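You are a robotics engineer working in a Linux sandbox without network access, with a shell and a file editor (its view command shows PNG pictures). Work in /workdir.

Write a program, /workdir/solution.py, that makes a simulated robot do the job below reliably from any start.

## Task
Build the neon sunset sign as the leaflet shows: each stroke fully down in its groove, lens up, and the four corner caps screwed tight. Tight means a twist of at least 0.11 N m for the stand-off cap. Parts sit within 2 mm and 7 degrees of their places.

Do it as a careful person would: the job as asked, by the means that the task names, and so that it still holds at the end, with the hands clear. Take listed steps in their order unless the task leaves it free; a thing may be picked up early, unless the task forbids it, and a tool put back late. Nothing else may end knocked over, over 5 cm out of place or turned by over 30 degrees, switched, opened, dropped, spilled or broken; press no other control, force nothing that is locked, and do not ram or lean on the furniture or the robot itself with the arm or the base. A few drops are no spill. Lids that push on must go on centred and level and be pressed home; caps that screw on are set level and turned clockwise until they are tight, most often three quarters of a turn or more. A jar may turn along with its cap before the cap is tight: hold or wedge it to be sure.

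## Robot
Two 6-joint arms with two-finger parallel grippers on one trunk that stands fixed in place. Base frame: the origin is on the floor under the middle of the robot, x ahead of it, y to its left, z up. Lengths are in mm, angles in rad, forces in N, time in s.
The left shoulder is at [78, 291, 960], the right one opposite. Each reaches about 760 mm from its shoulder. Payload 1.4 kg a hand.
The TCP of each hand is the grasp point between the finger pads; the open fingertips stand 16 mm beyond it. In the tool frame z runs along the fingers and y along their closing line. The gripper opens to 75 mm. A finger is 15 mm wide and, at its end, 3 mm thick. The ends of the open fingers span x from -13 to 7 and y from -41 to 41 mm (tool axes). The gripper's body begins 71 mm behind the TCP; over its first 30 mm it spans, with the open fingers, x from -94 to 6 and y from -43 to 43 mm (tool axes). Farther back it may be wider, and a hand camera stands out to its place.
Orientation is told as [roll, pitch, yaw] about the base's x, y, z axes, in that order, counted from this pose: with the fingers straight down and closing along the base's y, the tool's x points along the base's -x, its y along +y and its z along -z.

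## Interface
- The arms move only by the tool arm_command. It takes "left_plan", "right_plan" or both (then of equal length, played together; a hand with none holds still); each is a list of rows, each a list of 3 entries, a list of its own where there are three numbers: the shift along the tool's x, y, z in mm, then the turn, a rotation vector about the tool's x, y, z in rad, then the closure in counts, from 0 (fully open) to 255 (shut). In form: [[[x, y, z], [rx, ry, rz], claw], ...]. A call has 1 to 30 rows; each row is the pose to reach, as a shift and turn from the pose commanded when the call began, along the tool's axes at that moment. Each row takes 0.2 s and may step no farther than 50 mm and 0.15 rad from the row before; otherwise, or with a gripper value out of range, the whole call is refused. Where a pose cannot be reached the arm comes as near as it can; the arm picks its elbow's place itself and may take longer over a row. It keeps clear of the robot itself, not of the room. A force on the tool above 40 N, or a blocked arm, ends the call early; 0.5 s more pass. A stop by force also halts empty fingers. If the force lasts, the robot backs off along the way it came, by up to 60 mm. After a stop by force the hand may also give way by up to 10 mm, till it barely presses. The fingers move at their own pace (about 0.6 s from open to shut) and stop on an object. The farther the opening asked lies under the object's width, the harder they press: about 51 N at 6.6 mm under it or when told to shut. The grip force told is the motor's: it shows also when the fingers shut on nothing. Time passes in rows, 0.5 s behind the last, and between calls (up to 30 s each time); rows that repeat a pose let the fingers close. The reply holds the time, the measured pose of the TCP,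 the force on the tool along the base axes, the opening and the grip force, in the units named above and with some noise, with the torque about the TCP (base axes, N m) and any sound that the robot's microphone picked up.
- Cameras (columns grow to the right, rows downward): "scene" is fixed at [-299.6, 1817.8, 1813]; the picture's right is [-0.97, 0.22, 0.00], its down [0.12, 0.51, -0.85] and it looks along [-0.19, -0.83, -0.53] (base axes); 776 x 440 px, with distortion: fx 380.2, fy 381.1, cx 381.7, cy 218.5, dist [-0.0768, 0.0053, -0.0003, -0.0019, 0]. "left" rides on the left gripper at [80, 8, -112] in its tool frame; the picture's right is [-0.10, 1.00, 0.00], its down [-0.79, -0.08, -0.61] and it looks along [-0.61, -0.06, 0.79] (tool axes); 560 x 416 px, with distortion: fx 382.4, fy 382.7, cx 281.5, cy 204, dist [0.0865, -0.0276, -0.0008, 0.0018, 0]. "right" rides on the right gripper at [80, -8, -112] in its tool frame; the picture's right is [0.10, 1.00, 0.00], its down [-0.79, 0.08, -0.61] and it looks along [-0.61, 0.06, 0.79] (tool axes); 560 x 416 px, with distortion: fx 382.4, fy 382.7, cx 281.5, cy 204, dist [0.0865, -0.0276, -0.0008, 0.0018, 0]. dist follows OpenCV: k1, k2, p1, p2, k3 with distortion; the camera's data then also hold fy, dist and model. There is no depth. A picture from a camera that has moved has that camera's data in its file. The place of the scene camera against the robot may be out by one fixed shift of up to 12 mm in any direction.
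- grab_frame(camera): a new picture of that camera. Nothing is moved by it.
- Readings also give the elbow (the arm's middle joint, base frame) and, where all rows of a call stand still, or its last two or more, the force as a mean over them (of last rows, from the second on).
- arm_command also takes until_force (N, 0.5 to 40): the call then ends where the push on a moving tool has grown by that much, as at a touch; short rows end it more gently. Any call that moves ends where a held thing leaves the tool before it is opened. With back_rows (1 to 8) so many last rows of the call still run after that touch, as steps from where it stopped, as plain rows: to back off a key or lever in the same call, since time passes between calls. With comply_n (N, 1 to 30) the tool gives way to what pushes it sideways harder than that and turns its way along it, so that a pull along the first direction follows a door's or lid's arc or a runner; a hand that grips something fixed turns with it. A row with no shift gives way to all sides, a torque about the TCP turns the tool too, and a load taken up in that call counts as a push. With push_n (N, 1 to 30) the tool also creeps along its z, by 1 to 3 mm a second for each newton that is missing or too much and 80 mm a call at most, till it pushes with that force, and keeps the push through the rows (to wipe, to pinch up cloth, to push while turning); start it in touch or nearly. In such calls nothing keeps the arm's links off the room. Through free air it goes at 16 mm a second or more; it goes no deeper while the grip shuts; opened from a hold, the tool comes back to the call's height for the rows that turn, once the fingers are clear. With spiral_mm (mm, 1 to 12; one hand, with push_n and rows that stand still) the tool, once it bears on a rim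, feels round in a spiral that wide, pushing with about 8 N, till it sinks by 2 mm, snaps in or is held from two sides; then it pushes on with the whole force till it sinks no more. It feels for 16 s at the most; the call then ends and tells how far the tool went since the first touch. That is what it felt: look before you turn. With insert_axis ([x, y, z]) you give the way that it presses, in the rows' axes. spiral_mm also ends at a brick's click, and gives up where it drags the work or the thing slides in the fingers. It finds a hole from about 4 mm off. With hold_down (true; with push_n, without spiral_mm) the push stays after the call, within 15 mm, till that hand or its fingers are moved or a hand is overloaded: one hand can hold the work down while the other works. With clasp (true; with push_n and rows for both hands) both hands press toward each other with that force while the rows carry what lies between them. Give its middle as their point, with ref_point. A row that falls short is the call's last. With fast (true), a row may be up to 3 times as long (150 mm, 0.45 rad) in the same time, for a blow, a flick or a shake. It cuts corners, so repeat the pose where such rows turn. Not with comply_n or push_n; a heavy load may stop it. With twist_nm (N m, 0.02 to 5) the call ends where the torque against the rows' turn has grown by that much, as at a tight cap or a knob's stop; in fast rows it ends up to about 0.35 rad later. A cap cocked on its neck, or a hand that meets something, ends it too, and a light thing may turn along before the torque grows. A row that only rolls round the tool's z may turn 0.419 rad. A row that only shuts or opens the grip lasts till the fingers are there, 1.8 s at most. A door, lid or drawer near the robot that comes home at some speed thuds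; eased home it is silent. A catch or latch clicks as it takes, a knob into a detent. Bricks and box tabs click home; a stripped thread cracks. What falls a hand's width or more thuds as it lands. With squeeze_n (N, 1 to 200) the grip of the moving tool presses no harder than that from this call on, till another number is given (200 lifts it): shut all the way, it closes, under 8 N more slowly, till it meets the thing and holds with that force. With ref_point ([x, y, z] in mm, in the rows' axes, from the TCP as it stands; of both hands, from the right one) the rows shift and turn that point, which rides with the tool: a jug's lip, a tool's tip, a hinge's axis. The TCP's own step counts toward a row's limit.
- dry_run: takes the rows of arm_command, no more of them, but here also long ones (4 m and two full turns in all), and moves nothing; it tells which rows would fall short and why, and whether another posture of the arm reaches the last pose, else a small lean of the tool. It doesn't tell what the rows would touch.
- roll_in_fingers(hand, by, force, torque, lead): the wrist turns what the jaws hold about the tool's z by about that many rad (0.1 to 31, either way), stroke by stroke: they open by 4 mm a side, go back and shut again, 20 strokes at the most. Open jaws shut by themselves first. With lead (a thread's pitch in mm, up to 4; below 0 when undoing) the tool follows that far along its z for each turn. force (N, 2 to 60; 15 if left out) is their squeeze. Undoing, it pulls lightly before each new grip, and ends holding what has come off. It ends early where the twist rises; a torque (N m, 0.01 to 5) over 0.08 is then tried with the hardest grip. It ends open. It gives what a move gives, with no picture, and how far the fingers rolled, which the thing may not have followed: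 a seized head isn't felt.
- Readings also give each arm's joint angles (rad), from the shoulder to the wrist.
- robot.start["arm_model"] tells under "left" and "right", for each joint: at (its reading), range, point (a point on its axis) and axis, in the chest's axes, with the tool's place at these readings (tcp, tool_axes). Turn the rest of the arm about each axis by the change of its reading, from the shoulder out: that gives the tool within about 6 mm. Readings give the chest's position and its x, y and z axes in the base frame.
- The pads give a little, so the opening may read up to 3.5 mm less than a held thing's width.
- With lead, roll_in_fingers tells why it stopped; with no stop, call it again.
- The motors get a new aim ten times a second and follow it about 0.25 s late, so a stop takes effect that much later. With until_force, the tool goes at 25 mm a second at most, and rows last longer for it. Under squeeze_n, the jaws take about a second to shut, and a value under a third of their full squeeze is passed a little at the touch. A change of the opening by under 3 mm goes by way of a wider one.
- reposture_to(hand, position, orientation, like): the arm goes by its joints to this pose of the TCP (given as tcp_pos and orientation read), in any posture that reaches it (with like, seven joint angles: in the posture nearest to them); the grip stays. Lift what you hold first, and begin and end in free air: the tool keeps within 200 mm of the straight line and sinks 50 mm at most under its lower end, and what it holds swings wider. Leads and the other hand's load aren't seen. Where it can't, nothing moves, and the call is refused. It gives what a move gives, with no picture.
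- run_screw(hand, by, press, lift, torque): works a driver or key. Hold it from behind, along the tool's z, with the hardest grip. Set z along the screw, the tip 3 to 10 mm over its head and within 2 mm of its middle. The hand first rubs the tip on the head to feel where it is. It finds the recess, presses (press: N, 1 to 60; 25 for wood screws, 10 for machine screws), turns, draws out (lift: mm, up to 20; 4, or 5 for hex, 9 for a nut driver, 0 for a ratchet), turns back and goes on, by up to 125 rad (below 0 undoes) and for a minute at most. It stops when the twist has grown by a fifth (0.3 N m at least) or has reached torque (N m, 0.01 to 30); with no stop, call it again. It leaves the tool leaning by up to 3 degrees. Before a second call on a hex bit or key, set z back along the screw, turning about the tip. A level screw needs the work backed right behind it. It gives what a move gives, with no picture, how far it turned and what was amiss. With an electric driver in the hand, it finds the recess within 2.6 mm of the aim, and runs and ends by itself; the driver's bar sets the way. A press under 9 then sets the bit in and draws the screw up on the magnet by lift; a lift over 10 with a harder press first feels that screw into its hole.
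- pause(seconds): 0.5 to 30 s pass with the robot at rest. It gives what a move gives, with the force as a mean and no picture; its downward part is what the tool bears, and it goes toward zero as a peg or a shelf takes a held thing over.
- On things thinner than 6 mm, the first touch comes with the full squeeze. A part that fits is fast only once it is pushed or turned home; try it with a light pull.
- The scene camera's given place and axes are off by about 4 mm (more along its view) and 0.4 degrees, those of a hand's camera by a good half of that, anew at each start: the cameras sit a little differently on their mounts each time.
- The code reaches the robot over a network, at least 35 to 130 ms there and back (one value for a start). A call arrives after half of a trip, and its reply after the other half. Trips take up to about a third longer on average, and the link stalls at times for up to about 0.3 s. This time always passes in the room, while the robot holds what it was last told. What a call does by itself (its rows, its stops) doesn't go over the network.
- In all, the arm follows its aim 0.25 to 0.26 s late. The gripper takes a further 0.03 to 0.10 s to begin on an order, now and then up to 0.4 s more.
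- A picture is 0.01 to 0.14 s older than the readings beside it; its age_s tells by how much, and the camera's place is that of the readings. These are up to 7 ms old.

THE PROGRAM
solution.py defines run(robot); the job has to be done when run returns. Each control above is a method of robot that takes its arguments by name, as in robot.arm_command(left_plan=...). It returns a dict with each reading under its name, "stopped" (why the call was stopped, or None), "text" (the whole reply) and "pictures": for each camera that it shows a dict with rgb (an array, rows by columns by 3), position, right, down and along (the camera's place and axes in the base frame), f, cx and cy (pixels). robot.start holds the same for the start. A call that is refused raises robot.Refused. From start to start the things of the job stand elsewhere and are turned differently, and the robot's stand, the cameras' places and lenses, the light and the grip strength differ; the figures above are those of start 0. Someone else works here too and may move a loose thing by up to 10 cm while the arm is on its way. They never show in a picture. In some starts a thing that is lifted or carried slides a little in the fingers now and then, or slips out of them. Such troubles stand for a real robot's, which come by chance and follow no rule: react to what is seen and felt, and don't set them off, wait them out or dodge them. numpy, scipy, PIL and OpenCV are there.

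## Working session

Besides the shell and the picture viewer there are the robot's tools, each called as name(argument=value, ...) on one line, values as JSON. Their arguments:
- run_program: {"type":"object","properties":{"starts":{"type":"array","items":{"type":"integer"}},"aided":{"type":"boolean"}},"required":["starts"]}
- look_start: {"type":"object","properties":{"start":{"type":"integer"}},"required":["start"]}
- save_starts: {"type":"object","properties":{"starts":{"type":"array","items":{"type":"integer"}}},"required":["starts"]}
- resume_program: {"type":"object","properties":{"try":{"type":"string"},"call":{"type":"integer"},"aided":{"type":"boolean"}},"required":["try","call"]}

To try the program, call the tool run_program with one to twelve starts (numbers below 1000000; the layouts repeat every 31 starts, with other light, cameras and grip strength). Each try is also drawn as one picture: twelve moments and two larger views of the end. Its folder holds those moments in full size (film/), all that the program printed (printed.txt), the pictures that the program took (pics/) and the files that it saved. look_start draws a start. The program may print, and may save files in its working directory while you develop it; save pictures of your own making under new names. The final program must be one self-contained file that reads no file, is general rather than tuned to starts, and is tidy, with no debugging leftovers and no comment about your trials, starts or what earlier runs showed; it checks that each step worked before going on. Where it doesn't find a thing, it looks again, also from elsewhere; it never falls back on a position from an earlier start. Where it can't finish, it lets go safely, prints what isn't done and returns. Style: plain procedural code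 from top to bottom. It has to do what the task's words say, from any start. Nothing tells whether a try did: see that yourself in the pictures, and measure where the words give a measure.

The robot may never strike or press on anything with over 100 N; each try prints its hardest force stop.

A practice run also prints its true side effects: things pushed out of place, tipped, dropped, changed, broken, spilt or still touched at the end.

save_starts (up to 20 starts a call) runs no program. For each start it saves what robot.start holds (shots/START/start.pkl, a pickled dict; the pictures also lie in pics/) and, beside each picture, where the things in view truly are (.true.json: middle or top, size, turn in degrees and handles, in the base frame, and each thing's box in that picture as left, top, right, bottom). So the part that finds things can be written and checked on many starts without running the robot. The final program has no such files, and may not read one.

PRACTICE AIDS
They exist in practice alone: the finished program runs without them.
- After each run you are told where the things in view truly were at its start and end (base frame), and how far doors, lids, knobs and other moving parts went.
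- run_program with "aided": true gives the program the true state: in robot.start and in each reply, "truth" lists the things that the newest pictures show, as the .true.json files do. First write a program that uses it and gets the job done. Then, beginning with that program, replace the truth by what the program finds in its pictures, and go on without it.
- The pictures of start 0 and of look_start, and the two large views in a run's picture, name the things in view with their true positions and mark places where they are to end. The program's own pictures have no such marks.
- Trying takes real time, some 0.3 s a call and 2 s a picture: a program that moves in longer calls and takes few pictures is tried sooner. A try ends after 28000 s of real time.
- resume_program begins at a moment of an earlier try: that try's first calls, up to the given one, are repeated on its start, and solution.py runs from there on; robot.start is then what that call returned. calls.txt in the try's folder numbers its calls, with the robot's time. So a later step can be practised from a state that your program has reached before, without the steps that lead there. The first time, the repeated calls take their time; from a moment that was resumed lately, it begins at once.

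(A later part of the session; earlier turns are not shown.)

```bash
cd /workdir/dev; cat src/p3_parts.py; sed -n 1,140p src/p1_geom.py
```

```text
# ---------------------------------------------------------------- colours

COLOUR_OF = {'sun': 'orange', 'ray': 'yellow', 'hull': 'red', 'mainsail': 'white', 'jib': 'pink',
             'long wave': 'blue', 'short wave': 'green', 'gull': 'white', 'cap': 'white',
             'fallen ray': 'yellow', 'fallen cap': 'white'}

# Each colour's log ratios of red to green and of green to blue, less those of the table's wood.
HUES = [('wood', 0, 0), ('wood', 0.05, 0.1), ('yellow', 0.02, 0.65), ('yellow', 0.07, 1.3),
        ('orange', 0.45, 0.45), ('orange', 0.62, 0.85), ('red', 0.85, -0.2), ('red', 1.1, -0.08),
        ('pink', 0.45, -0.58), ('pink', 0.62, -0.58), ('blue', -0.62, -0.74), ('blue', -0.82, -0.82),
        ('green', -0.85, 0.06), ('green', -1.08, 0.18), ('white', -0.16, -0.26),
        ('other', -0.27, -0.62), ('other', -1.3, -0.4)]
COLOURS = sorted({name for name, *_ in HUES})


def hue_table():
    a, b = np.meshgrid(np.arange(-100, 101) / 50, np.arange(-100, 101) / 50, indexing='ij')
    nearest = np.argmin([np.hypot(a - hue_a, b - hue_b) for _, hue_a, hue_b in HUES], 0)
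    return np.array([COLOURS.index(name) for name, *_ in HUES], np.uint8)[nearest]


HUE_TABLE = hue_table()


def log_ratios(image):
    logs = np.log(image + 2)
    return logs[..., 0] - logs[..., 1], logs[..., 1] - logs[..., 2]


def learn_wood(hand, rgb):
    """Takes the table's colour, as this hand's camera shows it, from a picture with enough of it."""
    image = cv2.blur(rgb.astype(np.float32), (3, 3))
    a, b = log_ratios(image)
    wood = (image[..., 1] > 70) & (a > 0.05) & (a < 0.35) & (b > 0.2) & (b < 0.55)
    if wood.mean() > 0.2:
        ARM[hand]['wood'] = np.median(image[wood], 0)


def colour_mask(view, colour):
    if 'colours' not in view:
        wood = ARM[view['hand']]['wood']
        a, b = (np.clip(np.rint((ratio - own) * 50), -100, 100).astype(int) + 100
                for ratio, own in zip(log_ratios(view['smooth']), log_ratios(wood)))
        bright = view['smooth'].max(2) > 0.3 * wood.max()
        view['colours'] = np.where(bright, HUE_TABLE[a, b], COLOURS.index('other'))
    return np.uint8(view['colours'] == COLOURS.index(colour))


# ---------------------------------------------------------------- outlines

def stroke_creases(mesh):
    """Points on a stroke's mesh edges, their directions, and the normals of the faces beside them."""
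    around = np.roll(mesh, -1, 1) - mesh
    along = np.diff(mesh, axis=0)
    faces = unit(np.cross(around[:-1], along))
    creases = [np.dstack([mesh[:-1] + along / 2, unit(along), faces, np.roll(faces, 1, 1)]).reshape(-1, 12)]
    for end, outward in ((0, -unit(along[0].mean(0))), (-1, unit(along[-1].mean(0)))):
        for corner, edge, face in zip(mesh[end], around[end], faces[end]):
            count = max(1, round(norm(edge) / 1.6))
            creases += [np.r_[corner + edge * (k + 0.5) / count, unit(edge), face, outward] for k in range(count)]
    return np.vstack(creases).reshape(-1, 4, 3)


def cap_creases():
    """The rim of a cap's bright top, in the form of a stroke's creases."""
    angles = np.linspace(0, 2 * math.pi, 40, endpoint=False)
    out = np.c_[np.cos(angles), np.sin(angles), np.zeros(40)]
    up = np.tile([0, 0, 1.0], (40, 1))
    return np.stack([CAP_TOP_RADIUS * out + CAP_HEIGHT * up, np.cross(up, out),
                     up + 0.01 * out, 0.01 * out - up], 1)


CREASES = {kind: stroke_creases(MESHES[kind]) for kind in [*LINES, 'fallen ray']}
CREASES['cap'] = cap_creases()
SUNK_CREASES = {kind: stroke_creases(stroke_mesh(kind, SUNK_PROFILE)) for kind in LINES}


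def silhouette(view, kind, T, margin=0):
    """The pixels that a thing covers at the pose T."""
    mask = np.zeros(view['free'].shape, np.uint8)
    points = apply(inverse(view['camera']) @ T, MESHES[kind])
    pixels = to_pixels(view, points)
    if points[..., 2].min() > 20 and at_pixels(view['free'], pixels).any():
        for near, far in zip(pixels, pixels[1:]):
            fill_hull(mask, np.vstack([near, far]))
    return cv2.dilate(mask, np.ones((2 * margin + 1,) * 2, np.uint8)) if margin else mask


def measure_thing(view, kind, relative, reach, free, sunk=False):
    """A thing's outline in the picture: its points, pixel normals and how far off they lie."""
    points, directions, one, other = (SUNK_CREASES if sunk else CREASES)[kind].transpose(1, 0, 2)
    sight = inverse(relative)[:3, 3] - points
    pixels = to_pixels(view, apply(relative, points))
    seen = (((one * sight).sum(1) > 0) != ((other * sight).sum(1) > 0)) & at_pixels(free, pixels)
    if seen.sum() < 8:
        return None
    points, pixels, outward = points[seen], pixels[seen], unit(one + other)[seen]
    tangents = to_pixels(view, apply(relative, points + 0.5 * directions[seen])) - pixels
    normals = unit(tangents[:, ::-1] * [1, -1])
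    normals *= np.sign(((to_pixels(view, apply(relative, points + 0.5 * outward)) - pixels) * normals).sum(1))[:, None]
    offsets = np.arange(-reach - 3, reach + 3.01, 0.5)
    places = pixels[:, None] + normals[:, None] * offsets[:, None]
    profile = sample(view['smooth'], places)
    own = sample(colour_mask(view, COLOUR_OF[kind]).astype(np.float32), places)
    change, inside = profile[:, 5:-3] - profile[:, 3:-5], unit(profile[:, :-8])
    # A change of shade counts for less than a change of hue.
    shade = (change * inside).sum(2) * (0.2 if COLOUR_OF[kind] == 'white' else 0.9) ** 0.5
    strength = np.sqrt(np.maximum((change ** 2).sum(2) - shade ** 2, 0))
    if kind == 'cap':
        bluish = profile[..., 2] - 0.4 * profile[..., 0]
        strength = np.maximum(bluish[:, 3:-5] - bluish[:, 5:-3], 0) * (0.1 + own[:, :-8])
    else:
        strength *= cv2.blur(np.clip(own[:, :-8] - own[:, 8:], 0, 1), (3, 1))
    off, strength = peaks(strength, offsets[4:-4], reach)
    found = (strength > 3) & at_pixels(free, pixels + normals * off[:, None])
    return points[found], normals[found], off[found], seen.sum()


def stiffness_about(T, frame, spread):
    """How firmly the pose T is believed in, from its spread along and about another frame's axes."""
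    relative = inverse(frame) @ T
    transfer = np.zeros((6, 6))
    transfer[:3, :3] = transfer[3:, 3:] = relative[:3, :3]
    transfer[:3, 3:] = np.cross(np.eye(3), relative[:3, 3]) @ relative[:3, :3]
    return transfer.T @ np.diag(1 / np.square(spread)) @ transfer


LYING_FLAT = np.diag(1 / np.square([30, 30, 0.05, 0.002, 0.002, 1.0]))


def fit_thing(view, kind, T, stiffness=LYING_FLAT, reaches=(6, 4, 3, 2), free=None, sunk=False):
    """Refines a thing's pose by its outline; None where it isn't seen."""
    free = view['free'] if free is None else free
    relative, moved = inverse(view['camera']) @ T, np.zeros(6)
    for reach in reaches:
        edges = measure_thing(view, kind, relative, reach, free, sunk)
        if edges is None or len(edges[0]) < 8:
            return None
        points, normals, off, tried = edges
        jacobian = edge_jacobian(view, relative, points, normals)
        step, _ = robust_step(jacobian, -off, reach / 3, stiffness, stiffness @ moved)
        relative, moved = relative @ pose(step[:3], step[3:]), moved + step
    misses = np.minimum(np.abs(jacobian @ step - off), 1.5)
    hits = int((misses < 1.0).sum())
    return {'kind': kind, 'pose': view['camera'] @ relative, 'hits': hits, 'share': hits / tried,
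            'miss': (misses.sum() + 1.5 * (tried - len(misses))) / tried}


KNURL = apply(FALLS['cap'], round_mesh(CAP_RADIUS, CAP_HEIGHT, 48))


def shining(view, kind, T):
    """The pixels in which a polished cap mirrors the room and not the table."""
    mask = np.zeros(view['free'].shape, np.uint8)
    if kind == 'cap':
        fill_hull(mask, project(view, apply(T, CREASES['cap'][:, 0])))
        return mask
    rings, sight = apply(T, KNURL), unit(T[:3, 3] - view['camera'][:3, 3])
    normals, pixels = unit(rings[0] - rings[0].mean(0)), project(view, rings)
    for k in np.nonzero((normals @ sight < 0) & (sight[2] - 2 * (normals @ sight) * normals[:, 2] > -0.12))[0]:
        fill_hull(mask, pixels[:, [k - 1, k, (k + 1) % len(normals)]].reshape(-1, 2))
    return mask


def overlap(view, kind, T):
    """How well a thing's silhouette and the patch of its colour agree, and how much of it is in sight."""
    free, whole = view['free'], (shining if kind.endswith('cap') else silhouette)(view, kind, T)
    own = colour_mask(view, COLOUR_OF[kind]) & free
    near = own & cv2.dilate(whole, np.ones((13, 13), np.uint8))
    pictured = at_pixels(np.ones_like(free), project(view, apply(T, MESHES[kind]))).mean()
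    return (whole & own).sum() / max(((whole & free) | near).sum(), 1), pictured * (whole & free).sum() / max(whole.sum(), 1)


def ray_fit(view, kind, T, stiffness=LYING_FLAT, yaws=(0, math.pi)):
    """The best fit of an upright or a fallen ray about the pose T, or None."""
    fits = filter(None, [fit_thing(view, kind, T @ flat_pose(0, aside, 0, yaw), stiffness, (10, 7, 5, 3, 2))
                         for aside in (-5, 0, 5) for yaw in yaws])
    return min(fits, key=lambda fit: fit['miss'], default=None)


def shine_near(view, T, height):
    """The points, at this height over the pose T, of the largest grey patch near it; or None."""
    grey = cv2.morphologyEx(colour_mask(view, 'white') & view['free'], cv2.MORPH_OPEN, np.ones((3, 3), np.uint8))
    count, labels = cv2.connectedComponents(grey)
    found = [on_level(view, np.argwhere(labels == label)[:, ::-1], T[2, 3] + height) for label in range(1, count)]
    return max((points for points in found if norm(points.mean(0)[:2] - T[:2, 3]) < 24), key=len, default=None)


def roundness(points):
    """The share of a patch's points that lie within a circle of its size."""
    flat = points[:, :2] - points[:, :2].mean(0)
    return (norm(flat) < 2 * np.linalg.det(np.cov(flat.T)) ** 0.25).mean()


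def lying_cap_fit(view, T):
    """The best fit of a cap that lies on its side near the pose T, turned from it by under a right angle; or None."""
    points, fits = shine_near(view, T, 1.8 * CAP_RADIUS), []
    for yaw in yaw_of(T) + np.radians(np.arange(-87, 88, 6)) if points is not None else ():
        guess = flat_pose(*points.mean(0)[:2], T[2, 3], yaw)
        shown = np.argwhere(shining(view, 'fallen cap', guess))[:, ::-1]
        if len(shown):
            guess = shifted(guess, points.mean(0) - on_level(view, shown, points[0, 2]).mean(0))
            fits.append({'kind': 'fallen cap', 'pose': guess, 'share': overlap(view, 'fallen cap', guess)[0]})
    return max((fit for fit in fits if fit['share'] > 0.5), key=lambda fit: fit['share'], default=None)


# ---------------------------------------------------------------- finding loose things

CELL = 1.5


def flat_guesses(view, kind, patch, middle, level):
    """The likeliest upright poses of a stroke that shows as this patch; other patches of its colour count for little."""
    marks = np.arange(-66, 67) * CELL
    x, y = np.meshgrid(middle[0] + marks, middle[1] + marks)
    pixels = project(view, np.dstack([x, y, np.full_like(x, level + 8)]))
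    coloured = at_pixels(colour_mask(view, COLOUR_OF[kind]), pixels) * (1.2 + 0.8 * at_pixels(patch, pixels))
    votes = at_pixels(view['free'], pixels) * (coloured - 1)
    eye = view['camera'][:3, 3]
    parallax = (middle[:2] - eye[:2]) / (eye[2] - level - 8)
    half = min(52, int((norm(MESHES[kind][..., :2]).max() + 8 * norm(parallax)) / CELL) + 3)
    guesses = []
    for yaw in np.radians(np.arange(0, 180 if kind in REVERSIBLE else 360, 8)):
        line = apply(pose(turn=(0, 0, yaw)), MESHES[kind][:, 5])[:, :2]
        template = np.zeros((2 * half + 1,) * 2, np.float32)
        cv2.polylines(template, [np.int32(((line + parallax * z) / CELL + half) * 8) for z in (-6, -2, 1, 4)],
                      False, 1, 4, shift=3)
        _, score, _, (col, row) = cv2.minMaxLoc(cv2.matchTemplate(np.float32(votes), template, cv2.TM_CCORR))
        guesses.append((score / template.sum(), score, x[0, col + half], y[row + half, 0], yaw))
    guesses.sort(key=lambda guess: -guess[1])
    best = guesses[:1] + [guess for guess in guesses if abs(wrap(guess[4] - guesses[0][4])) > 0.3][:1]
    return [flat_pose(x, y, level, yaw) for share, _, x, y, yaw in best if share > 0.2]


def patches(view, colour, level):
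    """The patches of a colour that are of a part's size: their masks, and their middles and lengths on a level."""
    mask = cv2.morphologyEx(colour_mask(view, colour) & view['free'], cv2.MORPH_OPEN, np.ones((3, 3), np.uint8))
    _, labels, stats, _ = cv2.connectedComponentsWithStats(mask)
    found = []
    for label in np.nonzero(stats[1:, cv2.CC_STAT_AREA] >= 30)[0] + 1:
        points = on_level(view, np.argwhere(labels == label)[::3, ::-1], level + 8)
        middle, length = points.mean(0), np.ptp(points, axis=0).max()
        sight = middle - view['camera'][:3, 3]
        if 8 < length < 150 and norm(sight) < 600 and norm(sight[:2]) < -1.7 * sight[2]:
            found.append((cv2.dilate(np.uint8(labels == label), np.ones((5, 5), np.uint8)), middle, length))
    return found


def find_things(view, kinds, level=TABLE_Z, where=lambda place: True):
    """The things of these kinds that stand upright on a level in this view."""
    found = []
    for colour in sorted({COLOUR_OF[kind] for kind in kinds}):
        for patch, middle, length in patches(view, colour, level):
            fits = []
            for kind in kinds:
                if COLOUR_OF[kind] != colour or not where(middle) or kind.endswith('cap') and length > 40:
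                    continue
                if kind == 'cap':
                    top = on_level(view, project(view, middle), level + CAP_HEIGHT)[0]
                    fits.append(fit_thing(view, kind, flat_pose(top[0], top[1], level, 0)))
                elif kind == 'fallen cap':
                    top = on_level(view, project(view, middle), level + 1.8 * CAP_RADIUS)[0]
                    fits.append(lying_cap_fit(view, flat_pose(top[0], top[1], level, 0)))
                elif kind == 'fallen ray':
                    fits += [ray_fit(view, kind, guess) for guess in flat_guesses(view, 'ray', patch, middle, level)]
                else:
                    fits += [fit_thing(view, kind, guess) for guess in flat_guesses(view, kind, patch, middle, level)]
            fits = [fit for fit in fits if fit and where((fit['pose'][:3, 3] + [0, 0, 8] + 3 * middle) / 4)]
            for fit in fits:
                fit['match'], fit['sight'] = overlap(view, fit['kind'], fit['pose'])
                fit['score'] = fit['match'] * fit['share'] * fit['sight'] ** 0.3
            best = max(fits, key=lambda fit: fit['score'], default=None)
            if best and best['score'] > 0.25:
                found.append(best)
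    return found
"""Builds the neon sunset sign: sixteen strokes into their grooves, then four screw caps.

The arms' readings are some degrees off, so the grooved board serves as a calibration
target.  Every grasp and every insertion is aimed with the hand's own camera and is
checked in a picture afterwards.  Lengths are in mm; poses are 4 x 4 matrices.
"""
import math
from itertools import product

import cv2
import numpy as np
from scipy.optimize import least_squares
from scipy.spatial.transform import Rotation

# ---------------------------------------------------------------- poses

FINGERS_DOWN = np.diag([-1.0, 1.0, -1.0])


def pose(place=(0, 0, 0), turn=(0, 0, 0)):
    """The pose with this place and this rotation vector."""
    T = np.eye(4)
    T[:3, :3] = cv2.Rodrigues(np.array(turn, float))[0]
    T[:3, 3] = place
    return T


def flat_pose(x, y, z, yaw):
    return pose((x, y, z), (0, 0, yaw))


def inverse(T):
    out = np.eye(4)
    out[:3, :3] = T[:3, :3].T
    out[:3, 3] = -T[:3, 3] @ T[:3, :3]
    return out


def apply(T, points):
    return np.asarray(points, float) @ T[:3, :3].T + T[:3, 3]


def turn_of(T):
    return Rotation.from_matrix(T[:3, :3]).as_rotvec()


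def yaw_of(T):
    return math.atan2(T[1, 0], T[0, 0])


def lean_of(T):
    """The angle in degrees between a pose's z axis and the upright."""
    return math.degrees(math.acos(np.clip(T[2, 2], -1, 1)))


def wrap(angle):
    return (angle + math.pi) % (2 * math.pi) - math.pi


def norm(vectors):
    return np.linalg.norm(vectors, axis=-1)


def unit(vectors):
    return vectors / (norm(vectors)[..., None] + 1e-9)


def shifted(T, shift):
    return pose(shift) @ T


def raised(T, height):
    return shifted(T, (0, 0, height))


def turned(T, turn, about):
    """The pose T turned by a rotation vector (base axes) about a point."""
    return pose(about, turn) @ pose(-np.asarray(about, float)) @ T


def blend(A, B, share):
    step = inverse(A) @ B
    return A @ pose(step[:3, 3] * share, turn_of(step) * share)


def tool_pose(tip, yaw, tilt, side=0.0):
    """The TCP's pose with the fingertips at tip, leaning by tilt toward the heading yaw."""
    T = pose(tip, (0, 0, yaw)) @ pose(turn=(0, -tilt, 0)) @ pose(turn=(side, 0, 0))
    T[:3, :3] = T[:3, :3] @ FINGERS_DOWN
    return T @ pose(-TIP)


# ---------------------------------------------------------------- the kit

TABLE_Z = 740.0
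BOARD_Z = 770.0
BOARD_HALF = np.array([170.0, 120.0])
GROOVE_DEPTH = 4.4
GROOVE_HALF_WIDTH = 4.5
STUDS = np.array([[-153.0, -103.0], [153.0, -103.0], [-153.0, 103.0], [153.0, 103.0]])
STUD_RADIUS, STUD_HEIGHT = 3.0, 9.7
CAP_RADIUS, CAP_TOP_RADIUS, CAP_HEIGHT = 11.4, 9.5, 14.0
STROKE_HEIGHT = 15.0
PROFILE = np.array([[3.2, 0], [4, 1.3], [4, 11], [3.46, 13], [2, 14.46], [0, 15],
                    [-2, 14.46], [-3.46, 13], [-4, 11], [-4, 1.3], [-3.2, 0]])
SUNK_PROFILE = np.vstack([[[3.9, 3.7], [4, 3.9]], PROFILE[2:-2], [[-4, 3.9], [-3.9, 3.7]]])


def rounded(corners, radius):
    """A polyline with its corners rounded."""
    corners = np.array(corners, float)
    line = [corners[0]]
    for a, b, c in zip(corners, corners[1:], corners[2:]):
        u, v = unit(a - b), unit(c - b)
        half = math.acos(u @ v) / 2
        middle = b + unit(u + v) * radius / math.sin(half)
        first = b + u * radius / math.tan(half) - middle
        sweep = (2 * half - math.pi) * np.sign(u[0] * v[1] - u[1] * v[0])
        angles = math.atan2(first[1], first[0]) + np.linspace(0, sweep, 9)
        line += list(middle + radius * np.c_[np.cos(angles), np.sin(angles)])
    return np.array(line + [corners[-1]])


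def wave(half_length, height):
    x = np.linspace(-1, 1, 41)
    return np.c_[half_length * x, height * np.sin(math.pi * x)]


def arc(radius):
    angles = np.linspace(math.pi + 0.012, -0.012, 41)
    return radius * np.c_[np.cos(angles), np.sin(angles)]


# Each groove's middle line; its stroke is half a millimetre shorter at either end.
LINES = {
    'sun': arc(35.9),
    'ray': np.array([[-17.5, 0], [17.5, 0]]),
    'hull': rounded([[-13.3, 22.5], [0, 0], [64.05, 0], [81.2, 21.85]], 9.9),
    'mainsail': rounded([[0, 74.45], [0, 0], [53.95, 0], [21.75, 58.35]], 7.3),
    'jib': rounded([[40.25, 60.4], [0, 0], [38.45, 0]], 7.1),
```

```bash
cd /workdir/dev; cat src/p7_b_handle.py; sed -n 140,235p src/p1_geom.py
```

```text
# ---------------------------------------------------------------- picking up and putting down

def holding(hand):
    held = ARM[hand]['held']
    return held is not None and -4.5 < ARM[hand]['width'] - GRASPS[held['kind']]['width'][held['grasp']] < 3


def held_pose(hand):
    return tool(hand) @ ARM[hand]['held']['grip']


def held_pixels(view):
    held = ARM[view['hand']]['held']
    return silhouette(view, held['kind'], held_pose(view['hand']), 4) if held else 0


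def close_spread(thing):
    return np.diag(1 / np.square([30, 30, 1.5 if thing['askew'] else 0.7, 0.003, 0.003, 0.001 if thing['kind'] == 'cap' else 1.0]))


def outline_of(thing):
    return apply(thing['pose'], MESHES[thing['kind']][::2, ::5].reshape(-1, 3))


def gap_to_board(boards, points):
    """How far some points lie outside of the board at these poses, at the least."""
    local = (points - boards[..., None, :3, 3]) @ boards[..., :3, :2]
    return (np.abs(local) - BOARD_HALF).max(-1).min(-1)


def under_board(thing):
    """Whether a thing on the table may reach in under the board's edge."""
    return thing['pose'][2, 3] < TABLE_Z + 8 and gap_to_board(WORLD['board'], outline_of(thing)) < 5


def refit(view, thing, reaches=(10, 7, 5, 3, 2)):
    """Corrects a thing's pose from close by; False if it isn't there as it was thought to be."""
    kind, T = thing['kind'], thing['pose']
    view = past_board(view) if under_board(thing) else view
    fit = lying_cap_fit(view, T) if kind == 'fallen cap' else fit_thing(view, kind, T, close_spread(thing), reaches)
    if kind in LINES and not (fit and fit['share'] > 0.35):
        wide = fit_thing(view, kind, T, close_spread(thing), (22, 15, 10, 7, 5, 3, 2))
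        fit = wide if wide and wide['share'] > 0.6 else fit
    if fit:  #DBG
        log('  refit', kind, (fit['pose'] - T)[:3, 3], math.degrees(wrap(yaw_of(fit['pose']) - yaw_of(T))), fit.get('hits'), fit['share'], fit.get('miss'))  #DBG
    # A flank in deep shade loses its colour, and with it its part of the outline.
    if not fit or fit['share'] < (0.22 if kind in LINES and overlap(view, kind, fit['pose'])[0] > 0.64 else 0.35):
        return thing['askew'] and overlap(view, kind, T)[0] > 0.35
    if COLOUR_OF[kind] == 'yellow' and fit['miss'] > 0.6 and not thing['askew']:
        rival = ray_fit(view, 'fallen ray' if kind == 'ray' else 'ray', fit['pose'], close_spread(thing))
        if rival and rival['miss'] < fit['miss'] - 0.2:
            return False
    thing['pose'] = fit['pose']
    return True


WALLS = {kind: stroke_mesh(kind, np.array([(side, z) for side in (4, -4) for z in (4, 6, 8, 10, 11)]), 0.5).reshape(-1, 3)
         for kind in LINES}


def squared_up(kind, grip, width):
    """A thing's pose in the tool's frame once the closing pads have turned and centred it."""
    if kind not in WALLS:
        return shifted(grip, (0, -grip[1, 3], 0))
    for _ in range(2):
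        x, y, z = apply(grip, WALLS[kind]).T
        touched = (z < TIP[2]) & (x < FINGER[0, 1]) & (x > np.interp(-z, -FINGER[:, 0], FINGER[:, 2])) & (np.abs(y) < width / 2 + 8)
        if touched.sum() > 3:
            points = np.c_[x, y, z][touched]
            turns = [turned(np.eye(4), angle * grip[:3, 2], points.mean(0)) for angle in np.radians(np.arange(-12, 12.1, 0.25))]
            turn = min(turns, key=lambda turn: np.ptp(apply(turn, points)[:, 1]))
            across = apply(turn, points)[:, 1]
            grip = shifted(turn @ grip, (0, -(across.max() + across.min()) / 2, 0))
    return grip


def see_grip(view):
    """Measures how the held thing lies in the fingers; False if it has slid there too far for that."""
    held, at = ARM[view['hand']]['held'], true_pose(view['hand'], view['joints'])
    if held['kind'] not in CREASES:
        return True
    T, pads, mesh = at @ held['taken'], at @ pose(TIP), MESHES[held['kind']]
    firm, slid = (fit_thing(view, held['kind'], T, stiffness_about(T, pads, spread), reaches) for spread, reaches in (
        ((0.2, 0.2, 0.03, 0.001, 0.001, 0.002), (5, 3, 2, 2)), ((1, 0.2, 0.3, 0.001, 0.02, 0.002), (12, 9, 6, 4, 3, 2, 2))))
    log('  grip', *[fit and ((inverse(at) @ fit['pose'] - held['taken'])[:3, 3].round(1).tolist(), round(float(fit['share']), 2), round(float(fit['miss']), 2)) for fit in (firm, slid)])  #DBG
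    if (slid and slid['miss'] < min(firm['miss'] - 0.35 if firm else 1.0, 1.0)
            and norm(apply(slid['pose'], mesh) - apply(T, mesh)).mean() > 2.2):
        held['grip'] = held['taken'] = inverse(at) @ slid['pose']
        log('SLID')  #DBG
    elif slid and held['kind'] == 'cap' and slid['miss'] < min(firm['miss'] if firm else 1.0, 1.0):
        held['grip'] = inverse(at) @ slid['pose']
    elif firm and firm['share'] > 0.4:
        held['grip'] = inverse(at) @ firm['pose']
    inner = cv2.erode(silhouette(view, held['kind'], at @ held['grip']), np.ones((3, 3), np.uint8)) & view['free']
    shown = (inner & colour_mask(view, COLOUR_OF[held['kind']])).sum() / max(inner.sum(), 1)
    log('  shown', shown, held.get('shown'), 'SLIPPED' if shown <= held.get('shown', 0) - 0.35 else '')  #DBG
    return shown > held.setdefault('shown', shown) - 0.35


def let_go(hand, room):
    """Opens the fingers by this much, and wider where there is space for that, and leaves upward."""
    unload(hand)
    maps, width, held = height_maps(), ARM[hand]['width'] + room, ARM[hand]['held']
    if held:
        draw_thing(maps[0], held['kind'], held_pose(hand))
    for _ in range(3):
        width += 3 * (clearance(maps, raised(tool(hand), 4), hand_points(hand, width + 7)) > 0)
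    set_grip(hand, width)
    ARM[hand]['held'] = None
    rise(hand, 38)


def find_dropped(hand):
    """Looks for the thing that this hand has lost."""
    kind, below = ARM[hand]['held']['kind'], apply(tool(hand), TIP) * [1, 1, 0] + [0, 0, TABLE_Z + 15]
    print(f'The {kind} has slipped out of the {hand} hand.')
    log('DROPPED', kind, below, ARM[hand]['width'])  #DBG
    ARM[hand]['held'], WORLD['slips'][kind] = None, below
    set_grip(hand, ARM[hand]['width'] + PICK_ROOM)
    rise(hand, 30)
    search(kind, below)


def slide_out(hand):
    """Draws the held thing along the table, out from under the board, which it would lift with it."""
    board, held, start, lag = levelled(WORLD['board'], BOARD_Z), ARM[hand]['held'], tool(hand), lag_of(hand)
    tip = apply(inverse(board), apply(start, TIP))[:2]
    axis = np.argmax(np.abs(tip) - BOARD_HALF)
    outward = np.sign(tip[axis]) * board[:3, axis]
    distance = BOARD_HALF[axis] + 22 - ((outline_of(held) - board[:3, 3]) @ outward).min()
    log('SLIDE OUT', outward, distance)  #DBG
    path = [shifted(start, share * distance * outward + [0, 0, share]) for share in np.linspace(0, 1, 10)]
    drive(hand, [pushing(hand, T, T[:3, 3], 2 * outward, lag) for T in path])
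    look(hand)  #DBG
    held['pose'] = levelled(held_pose(hand), TABLE_Z)


def pick(plan):
    """Takes a thing as planned; False, with what is known brought up to date, where that fails."""
    hand, thing, grasp = plan['hand'], plan['thing'], plan['grasp']
    kind, (degrees, wider, _) = thing['kind'], SKEWS[plan['skew']]
    table, hold = GRASPS[kind], skewed(kind, grasp, degrees)
    opening = table['width'][grasp] + PICK_ROOM + wider + 6 * thing['askew']
    park(OTHER[hand])
    travel(hand, above(hand, thing['pose'] @ hold, 40), claw_for(opening))
    for height, reaches, allowed in ((40, (10, 7, 5, 3, 2), 12), (15, (6, 4, 3, 2), 5)):
        if height < 40:
            settle(hand, raised(thing['pose'] @ hold, height), 3, 5, 0.03, 2)
        view, expected = look(hand), thing['pose']
        # From very near, a cap's top may mirror the dark hand and not show.
        if not refit(view, thing, reaches) and not (kind == 'cap' and height < 40):
            print(f'The {kind} is not seen where it was.')
            forget(thing)
            if not take_in(view, kind):
                search(kind, expected[:3, 3])
            return False
        if norm((thing['pose'] - expected)[:3, 3]) > allowed or abs(wrap(yaw_of(thing['pose']) - yaw_of(expected))) > 0.25:
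            return False
    goal = thing['pose'] @ hold
    if settle(hand, goal, 2.2, 1.2, 0.025) or norm(miss_of(hand, goal)[0] * [1, 1, 1.6]) < 4.5:
        set_grip(hand, 0, squeeze_n=200)
    grip = squared_up(kind, inverse(tool(hand)) @ goal @ inverse(table['pose'][grasp]), table['width'][grasp])
    ARM[hand]['held'] = dict(thing, grasp=grasp, grip=grip, taken=grip)
    log('closed', ARM[hand]['width'], WORLD['reply'][hand + '_grasp_force'], 'level', thing['pose'][2, 3], 'miss', miss_of(hand, goal)[0])  #DBG
    if not holding(hand) or miss_of(hand, goal)[0][2] < -3.8:
        blame(thing, hand, grasp)
        let_go(hand, max(4, opening - ARM[hand]['width']))
        return False
    forget(thing)
    if under_board(thing):
        print(f'The {kind} lies under the edge of the board; sliding it out.')
        slide_out(hand)
        set_aside(hand)
        return False
    see_grip(look(hand))
    return True


def carry(hand, T):
    """Brings the held thing to the pose T; False, after a search for it, if it is lost on the way."""
    park(OTHER[hand])
    for _ in range(2):
        if not holding(hand) or travel(hand, within_reach(hand, T @ inverse(ARM[hand]['held']['grip']))):
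            break
    if not holding(hand):
        find_dropped(hand)
    return holding(hand)


def put_down(hand, place):
    """Sets the held thing down on the table."""
    held = ARM[hand]['held']
    if not carry(hand, raised(place, 9)):
        return
    see_grip(look(hand))
    goal, lag = place @ inverse(held['grip']), lag_of(hand)
    drive(hand, [pushing(hand, raised(goal, height), apply(goal, TIP), (0, 0, -force), lag)
                 for height, force in ((5, 0), (2, 0), (-1, 0.5), (-3, 1.2), (-3, 1.2))])
    log('DOWN', held['kind'], (held_pose(hand) - place)[:3, 3])  #DBG
    thing = dict(new_thing(held['kind'], levelled(held_pose(hand), TABLE_Z)), moves=held['moves'] + 1, troubles=held['troubles'])
    let_go(hand, PICK_ROOM)
    WORLD['things'].append(thing)


def set_aside(hand, onward=None):
    """Puts the held thing on a free place, from where it can be taken by a grasp of low onward cost."""
    held = ARM[hand]['held']
    grasps = np.arange(len(GRASPS[held['kind']]['cost']))
    first = {other: np.where((grasps == held['grasp']) & (other == hand), 0, np.inf) for other in HANDS}
    plan = staging_plan(held, first, onward or any_grasp(held['kind'])) or staging_plan(held, first, first)
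    put_down(hand, plan['place'] if plan else held['pose'])


def move_away(thing, avoid):
    """Takes a thing to a place outside of an area of the map; False if no way to do that is seen."""
    maps = height_maps()
    picks = {hand: pick_costs(hand, thing, maps) for hand in HANDS}
    plan = staging_plan(thing, {hand: picks[hand][0] for hand in HANDS}, any_grasp(thing['kind']), avoid)
    log('AWAY', thing['kind'], thing['pose'][:2, 3], plan and plan['place'][:2, 3])  #DBG
    if plan and pick(dict(plan, thing=thing, skew=picks[plan['hand']][1][plan['grasp']])):
        put_down(plan['hand'], plan['place'])
    return plan is not None


def can_pick(thing, maps):
    return any(pick_costs(hand, thing, maps)[0].min() < LAST_RESORT for hand in HANDS)


# ---------------------------------------------------------------- getting at what lies too far off or too close to others

# The jib serves as a rake.  This is its corner, with x along its long side and its foot turned back toward y.
HOOK = flat_pose(*-LINE_MIDDLES['jib'], 0, math.atan2(*-LINES['jib'][0][::-1]))
HOOK_SIDES = [complex(*apply(inverse(HOOK), MESHES['jib'][end, 5])[:2]) for end in (1, -2)]
# The ground that it takes, with room to spare and with next to none.
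RAKE_OUTLINES = [stroke_mesh('jib', np.linspace((-half, 0), (half, 0), 5)).reshape(-1, 3) for half in (8, 5)]
# A pull goes along the long side, or veers toward the foot's side; the hand rises as it comes in.
RAKE_STROKE, RAKE_FRICTION, RAKE_WAYS = 70.0, 0.25, -np.exp(-1j * np.array([0, 0.3, 0.6]))
RAKE_STEPS = np.array([[HOOK @ pose(RAKE_STROKE * share * np.array([way.real, way.imag, 0]), (0, 0.25 * share, 0))
                        @ inverse(HOOK) for share in np.linspace(0, 1, 11)] for way in RAKE_WAYS])


def raked_by(thing, hooks, ways):
    """How far pulls would shift a thing, as it is pushed out of the hook step by step; places are complex numbers here."""
    mesh = MESHES[thing['kind']]
    reach = PROFILE[:, 0].max() + norm((mesh - mesh.mean(1, keepdims=True))[..., :2]).max()
    points = apply(thing['pose'], mesh.mean(1)[1:-1:2] if len(mesh) > 2 else mesh.mean(1))
    # The hook is taken to come down a little wide of its aim.
    line = start = (points - hooks[:, None, :3, 3]) @ hooks[:, :3, :2] @ [1, 1j] + 2j
    spread, ways = start[0].var() + 20, ways[:, None]
    for _, side in product(range(round(RAKE_STROKE / 2.5)), HOOK_SIDES):
        line = line - 2.5 / len(HOOK_SIDES) * ways
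        gaps, arms = line - np.clip((line / side).real, 0, 1) * side, line - line.mean(1, keepdims=True)
        gap, arm = (np.take_along_axis(values, np.abs(gaps).argmin(1)[:, None], 1) for values in (gaps, arms))
        normal = np.exp(1j * np.angle(gap))
        push = normal * np.exp(1j * np.clip(np.angle(ways / normal), -RAKE_FRICTION, RAKE_FRICTION))
        lever = (arm.conj() * push).imag
        yielding = spread * (push / normal).real + np.maximum(lever * (arm.conj() * normal).imag, 0)
        line = line + np.maximum(reach - np.abs(gap), 0) / yielding * (spread * push + 1j * lever * arms)
    shifts = (line - start + RAKE_STROKE * ways).mean(1)[:, None]
    return (shifts.real * hooks[:, :3, 0] + shifts.imag * hooks[:, :3, 1]) * [1, 1, 0]


def hooking_poses(thing, heading, maps):
    """Poses of the jib with its foot behind a thing and clear of everything, and how awkward each one is."""
    line = apply(thing['pose'], MESHES[thing['kind']].mean(1)) * [1, 1, 0] + [0, 0, TABLE_Z]
    points = line[2:-2:max(2, len(line) // 8)] if len(line) > 8 else line[:1]
    # With the hook raised a little the hand leans more, and so reaches farther.
    hooks, awkward = map(np.array, zip(*[
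        (pose((0, 0, max(3, 1.5 + 72 * lean)), (0, 0, heading + turn))
         @ pose((0.67 * aside + short, -aside, 0), (0, -lean, 0)) @ inverse(HOOK), abs(short - 18) / 20 + abs(turn) + 25 * lean)
        for turn in np.radians(range(-30, 41, 10)) for aside in range(10, 31, 4)
        for short in (12, 15, 18, 23, 30) for lean in (0, 0.035, 0.07)]))
    poses = np.concatenate([shifted(hooks, point) for point in points])
    roomy, free = (clearance(maps[:1] * 2, poses, (outline, outline[:1] + [0, 0, 4])) > 1 for outline in RAKE_OUTLINES)
    return poses[free], (np.tile(awkward, len(points)) + 3 * ~roomy)[free]


def raking_ways(hand, thing, maps):
    """For each grasp of the jib the cost of raking a thing in with it, and the jib's poses through that pull."""
    holds, outward = GRASPS['jib']['pose'], (thing['pose'][:3, 3] - SHOULDER[hand]) * [1, 1, 0]
    costs, pulls = np.full(len(holds), np.inf), np.zeros((len(holds), *RAKE_STEPS.shape[1:]))
    if (thing['kind'] == 'jib' or any(GROOVES[groove][0] == 'jib' for groove in WORLD['filled'])
            or norm(outward) < 600 or hand != nearer_hand(thing['pose'][:3, 3])):
        return costs, pulls
    places, penalties = hooking_poses(thing, math.atan2(outward[1], outward[0]), maps)
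    on_hook = inverse(HOOK) @ holds
    grasps = np.nonzero(((on_hook @ [*TIP, 1])[:, 0] < -50) & (on_hook[:, 0, 2] > 0.5) & (len(places) > 0))[0]
    reaches = np.array([pose_costs(hand, places @ holds[grasp], np.full(len(places), 12), maps) for grasp in grasps])
    if not np.isfinite(reaches).any():
        return costs, pulls
    beside = ((thing['pose'] - places @ HOOK)[:, :3, 3] * (places @ HOOK)[:, :3, 1]).sum(1)
    likely = np.argsort(penalties + reaches.min(0) + beside / 5)[:400]
    chosen, ways = np.repeat(likely, len(RAKE_WAYS)), np.tile(np.arange(len(RAKE_WAYS)), len(likely))
    shifts = raked_by(thing, places[chosen] @ HOOK, RAKE_WAYS[ways])
    gains = norm(outward) - norm(outward + shifts)
    jammed = np.array([gap_to_board(WORLD['board'], outline_of(thing) + shift) < 3 for shift in shifts])
    penalties = penalties[chosen] + np.where(gains > 2, (55 - np.minimum(gains, 55)) / 6, np.inf) + 6 * jammed
    for grasp, reach in zip(grasps, reaches):
        later = pose_costs(hand, places[chosen] @ RAKE_STEPS[ways, 3] @ holds[grasp], np.full(len(chosen), 12), maps)
        totals = penalties + reach[chosen] + 0.1 * later
        costs[grasp], pulls[grasp] = totals.min(), places[chosen[totals.argmin()]] @ RAKE_STEPS[ways[totals.argmin()]]
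    return costs, pulls


def rake(thing):
    """Draws a thing nearer, with the loose jib for a hook; False where that can't be done."""
    hand, seen = nearer_hand(thing['pose'][:3, 3]), thing['pose']
    inward = RAKE_STROKE * unit((SHOULDER[hand] - seen[:3, 3]) * [1, 1, 0])
    costs = {other: raking_ways(other, thing, height_maps(things_but(*known('jib'))))[0] for other in HANDS}
    if gap_to_board(WORLD['board'], outline_of(thing) + inward) < 0 or not np.isfinite(costs[hand]).any():
        return False
    if fetch('jib', lambda other, maps: costs[other] - costs[hand].min()) is None:
        return False
    print(f'The {thing["kind"]} is out of reach; raking it in.')
    held = ARM[hand]['held']
    cost, pull = (values[held['grasp']] for values in raking_ways(hand, thing, height_maps()))
    log('RAKE', thing['kind'], seen[:2, 3], pull[0][:3, 3], lean_of(pull[0]), (pull[-1] - pull[0])[:2, 3], cost)  #DBG
    if np.isfinite(cost) and carry(hand, raised(pull[0], 24)):
        view = look(hand)
        see_grip(view)
        if refit(dict(view, free=view['free'] & (1 - held_pixels(view))), thing):
            path = shifted(pull, (thing['pose'] - seen)[:3, 3]) @ inverse(held['grip'])
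            settle(hand, within_reach(hand, path[0]), 3, 2.5, 0.03, 4)
            look(hand)  #DBG
            if miss_of(hand, path[0])[0][2] > -7:
                lag, shift = lag_of(hand), (pull[-1] - pull[0])[:3, 3] * [1, 1, 0]
                drive(hand, [pushing(hand, T, T[:3, 3], np.zeros(3), lag) for T in path[1:]])
                look(hand)  #DBG
                drive(hand, [shifted(aim(hand), -0.08 * shift)])
                thing['pose'] = shifted(thing['pose'], 0.8 * shift)
            rise(hand, 35)
    if ARM[hand]['held']:
        set_aside(hand)
    forget(thing)
    search(thing['kind'], thing['pose'][:3, 3])
    return True


def room_for(thing, maps):
    """Points on a hand that takes a thing in the best way, or else rakes it in; None if neither can be done."""
    kind, ways = thing['kind'], []
    for hand in HANDS:
        costs, skews = pick_costs(hand, thing, maps)
        ways.append((costs.min(), hand, thing['pose'] @ skewed(kind, costs.argmin(), SKEWS[skews[costs.argmin()]][0])))
    for hand in HANDS if min(way[0] for way in ways) > LAST_RESORT / 2 else ():
        costs, pulls = raking_ways(hand, thing, maps)
        ways.append((LAST_RESORT / 2 + costs.min(), hand, pulls[costs.argmin(), 0] @ GRASPS['jib']['pose'][costs.argmin()]))
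    cost, hand, T = min(ways, key=lambda way: way[0])
    return apply(T, np.vstack(hand_points(hand, 44))) if np.isfinite(cost) else None


def clear_round(thing):
    """Moves away a neighbour that keeps the hands from a thing; False if that wouldn't help."""
    room = room_for(thing, height_maps([thing]))
    if room is None:
        return False
    area = np.zeros(MAP_SHAPE, np.uint8)
    fill_hull(area, cells_of(np.vstack([room[room[:, 2] < thing['pose'][2, 3] + 28], outline_of(thing)])))
    near, avoid = cv2.dilate(area, disc(22)), cv2.dilate(area, disc(60))
    others = [other for other in things_but(thing) if at_pixels(near, cells_of(outline_of(other))).any()]
    others.sort(key=lambda other: not can_pick(thing, height_maps(things_but(other))))
    return any(move_away(other, avoid) for other in others)
    'jib': rounded([[40.25, 60.4], [0, 0], [38.45, 0]], 7.1),
    'long wave': wave(40.35, 4.85),
    'short wave': wave(28.35, 3.4),
    'gull': rounded([[-21.45, 16.2], [0, 0], [21.45, 16.2]], 9.3),
}
LINE_MIDDLES = {kind: (line.min(0) + line.max(0)) / 2 for kind, line in LINES.items()}
REVERSIBLE = ('ray', 'long wave', 'short wave')

# The grooves in the leaflet's order: kind, x, y and degrees in the board's frame.
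GROOVES = [
    ('sun', -65.9, -20.0, 0.1),
    ('ray', -134.45, 2.3, 162), ('ray', -108.25, 38.35, 126), ('ray', -65.9, 52.05, 90),
    ('ray', -23.6, 38.3, 54), ('ray', 2.55, 2.3, 18),
    ('hull', 59.25, -35.0, 0.4), ('mainsail', 96.05, 8.0, 0), ('jib', 36.05, 8.0, 0),
    ('long wave', -99.8, -63.95, -0.35), ('long wave', 0.15, -63.95, -0.35),
    ('long wave', 100.1, -63.95, -0.35),
    ('short wave', -49.95, -97.95, -0.45), ('short wave', 49.95, -97.95, -0.45),
    ('gull', -110.65, 79.2, 8.1), ('gull', 6.5, 77.2, -10.0),
]


def line_length(kind):
    return norm(np.diff(LINES[kind], axis=0)).sum()


def along_line(kind, distances):
    """Points and tangents at these distances along a stroke, about the stroke's middle."""
    line = LINES[kind] - LINE_MIDDLES[kind]
    marks = np.r_[0, np.cumsum(norm(np.diff(line, axis=0)))]

    def at(d):
        return np.c_[np.interp(d, marks, line[:, 0]), np.interp(d, marks, line[:, 1])]

    return at(distances), unit(at(distances + 1.0) - at(distances - 1.0))


def seat_of(groove):
    """The pose, in the board's frame, of a stroke that is fully down in this groove."""
    kind, x, y, degrees = GROOVES[groove]
    return flat_pose(x, y, -GROOVE_DEPTH, math.radians(degrees)) @ pose((*LINE_MIDDLES[kind], 0))


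def stroke_mesh(kind, profile=PROFILE, spacing=2.5):
    """Rings of surface points along a stroke; the stroke's foot is at z = 0."""
    length = line_length(kind)
    points, tangents = along_line(kind, np.linspace(0.5, length - 0.5, int(length / spacing)))
    across = tangents[:, ::-1] * [-1, 1]
    flat = points[:, None] + across[:, None] * profile[None, :, :1]
    return np.dstack([flat, np.broadcast_to(profile[:, 1], flat.shape[:2])])


def board_edges():
    """Points, outward normals and groove numbers (-1: the rim) of the board's edges."""
    points, normals, owners = [], [], []
    for groove, (kind, *_) in enumerate(GROOVES):
        length, seat = line_length(kind), seat_of(groove)
        middle, tangents = along_line(kind, np.linspace(2, length - 2, int(length / 3)))
        across = tangents[:, ::-1] * [-1, 1]
        ends, outward = along_line(kind, np.array([0, length]))
        outward = outward * [[-1], [1]]
        beside = 1.3 * outward[:, ::-1] * [-1, 1]
        local = np.vstack([middle + GROOVE_HALF_WIDTH * across, middle - GROOVE_HALF_WIDTH * across,
                           ends + beside, ends - beside])
        points.append(local @ seat[:2, :2].T + seat[:2, 3])
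        normals.append(np.vstack([across, -across, outward, outward]) @ seat[:2, :2].T)
        owners += [groove] * len(local)
    marks = np.linspace(-0.97, 0.97, 40)[:, None]
    for normal in np.array([[1.0, 0], [-1, 0], [0, 1], [0, -1]]):
        points.append((normal + marks * normal[::-1]) * BOARD_HALF)
        normals.append(np.tile(normal, (len(marks), 1)))
        owners += [-1] * len(marks)
    return np.vstack(points), np.vstack(normals), np.array(owners)


def round_mesh(radius, height, count=16):
    angles = np.linspace(0, 2 * math.pi, count, endpoint=False)
    return np.array([np.c_[radius * np.cos(angles), radius * np.sin(angles), np.full(count, z)] for z in (0, height)])


KINDS = [*LINES, 'cap']
MESHES = {**{kind: stroke_mesh(kind) for kind in LINES}, 'cap': round_mesh(CAP_RADIUS, CAP_HEIGHT - 1)}
# A ray or a cap that has toppled lies with its top toward y.
FALLS = {'ray': pose((0, -STROKE_HEIGHT / 2, 4), (-math.pi / 2, 0, 0)),
         'cap': pose((0, -CAP_HEIGHT / 2, CAP_RADIUS), (-math.pi / 2, 0, 0))}
MESHES.update({'fallen ' + kind: apply(fall, MESHES[kind]) for kind, fall in FALLS.items()})
MESHES['stud'] = round_mesh(STUD_RADIUS, STUD_HEIGHT - 0.5)
EDGE_POINTS, EDGE_NORMALS, EDGE_OWNERS = board_edges()

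# ---------------------------------------------------------------- the arms

HANDS = ('left', 'right')
SIDE = {'left': 1, 'right': -1}
OTHER = {'left': 'right', 'right': 'left'}
SHOULDER = {hand: np.array([60.0, 300.0 * SIDE[hand], 960.0]) for hand in HANDS}
UPPER_ARM, FOREARM, FOREARM_BEND = 264.0, math.hypot(245, 60), math.atan2(60, 245)
SHOULDER_REACH, WRIST_DROP = 20.0, 74.0
```

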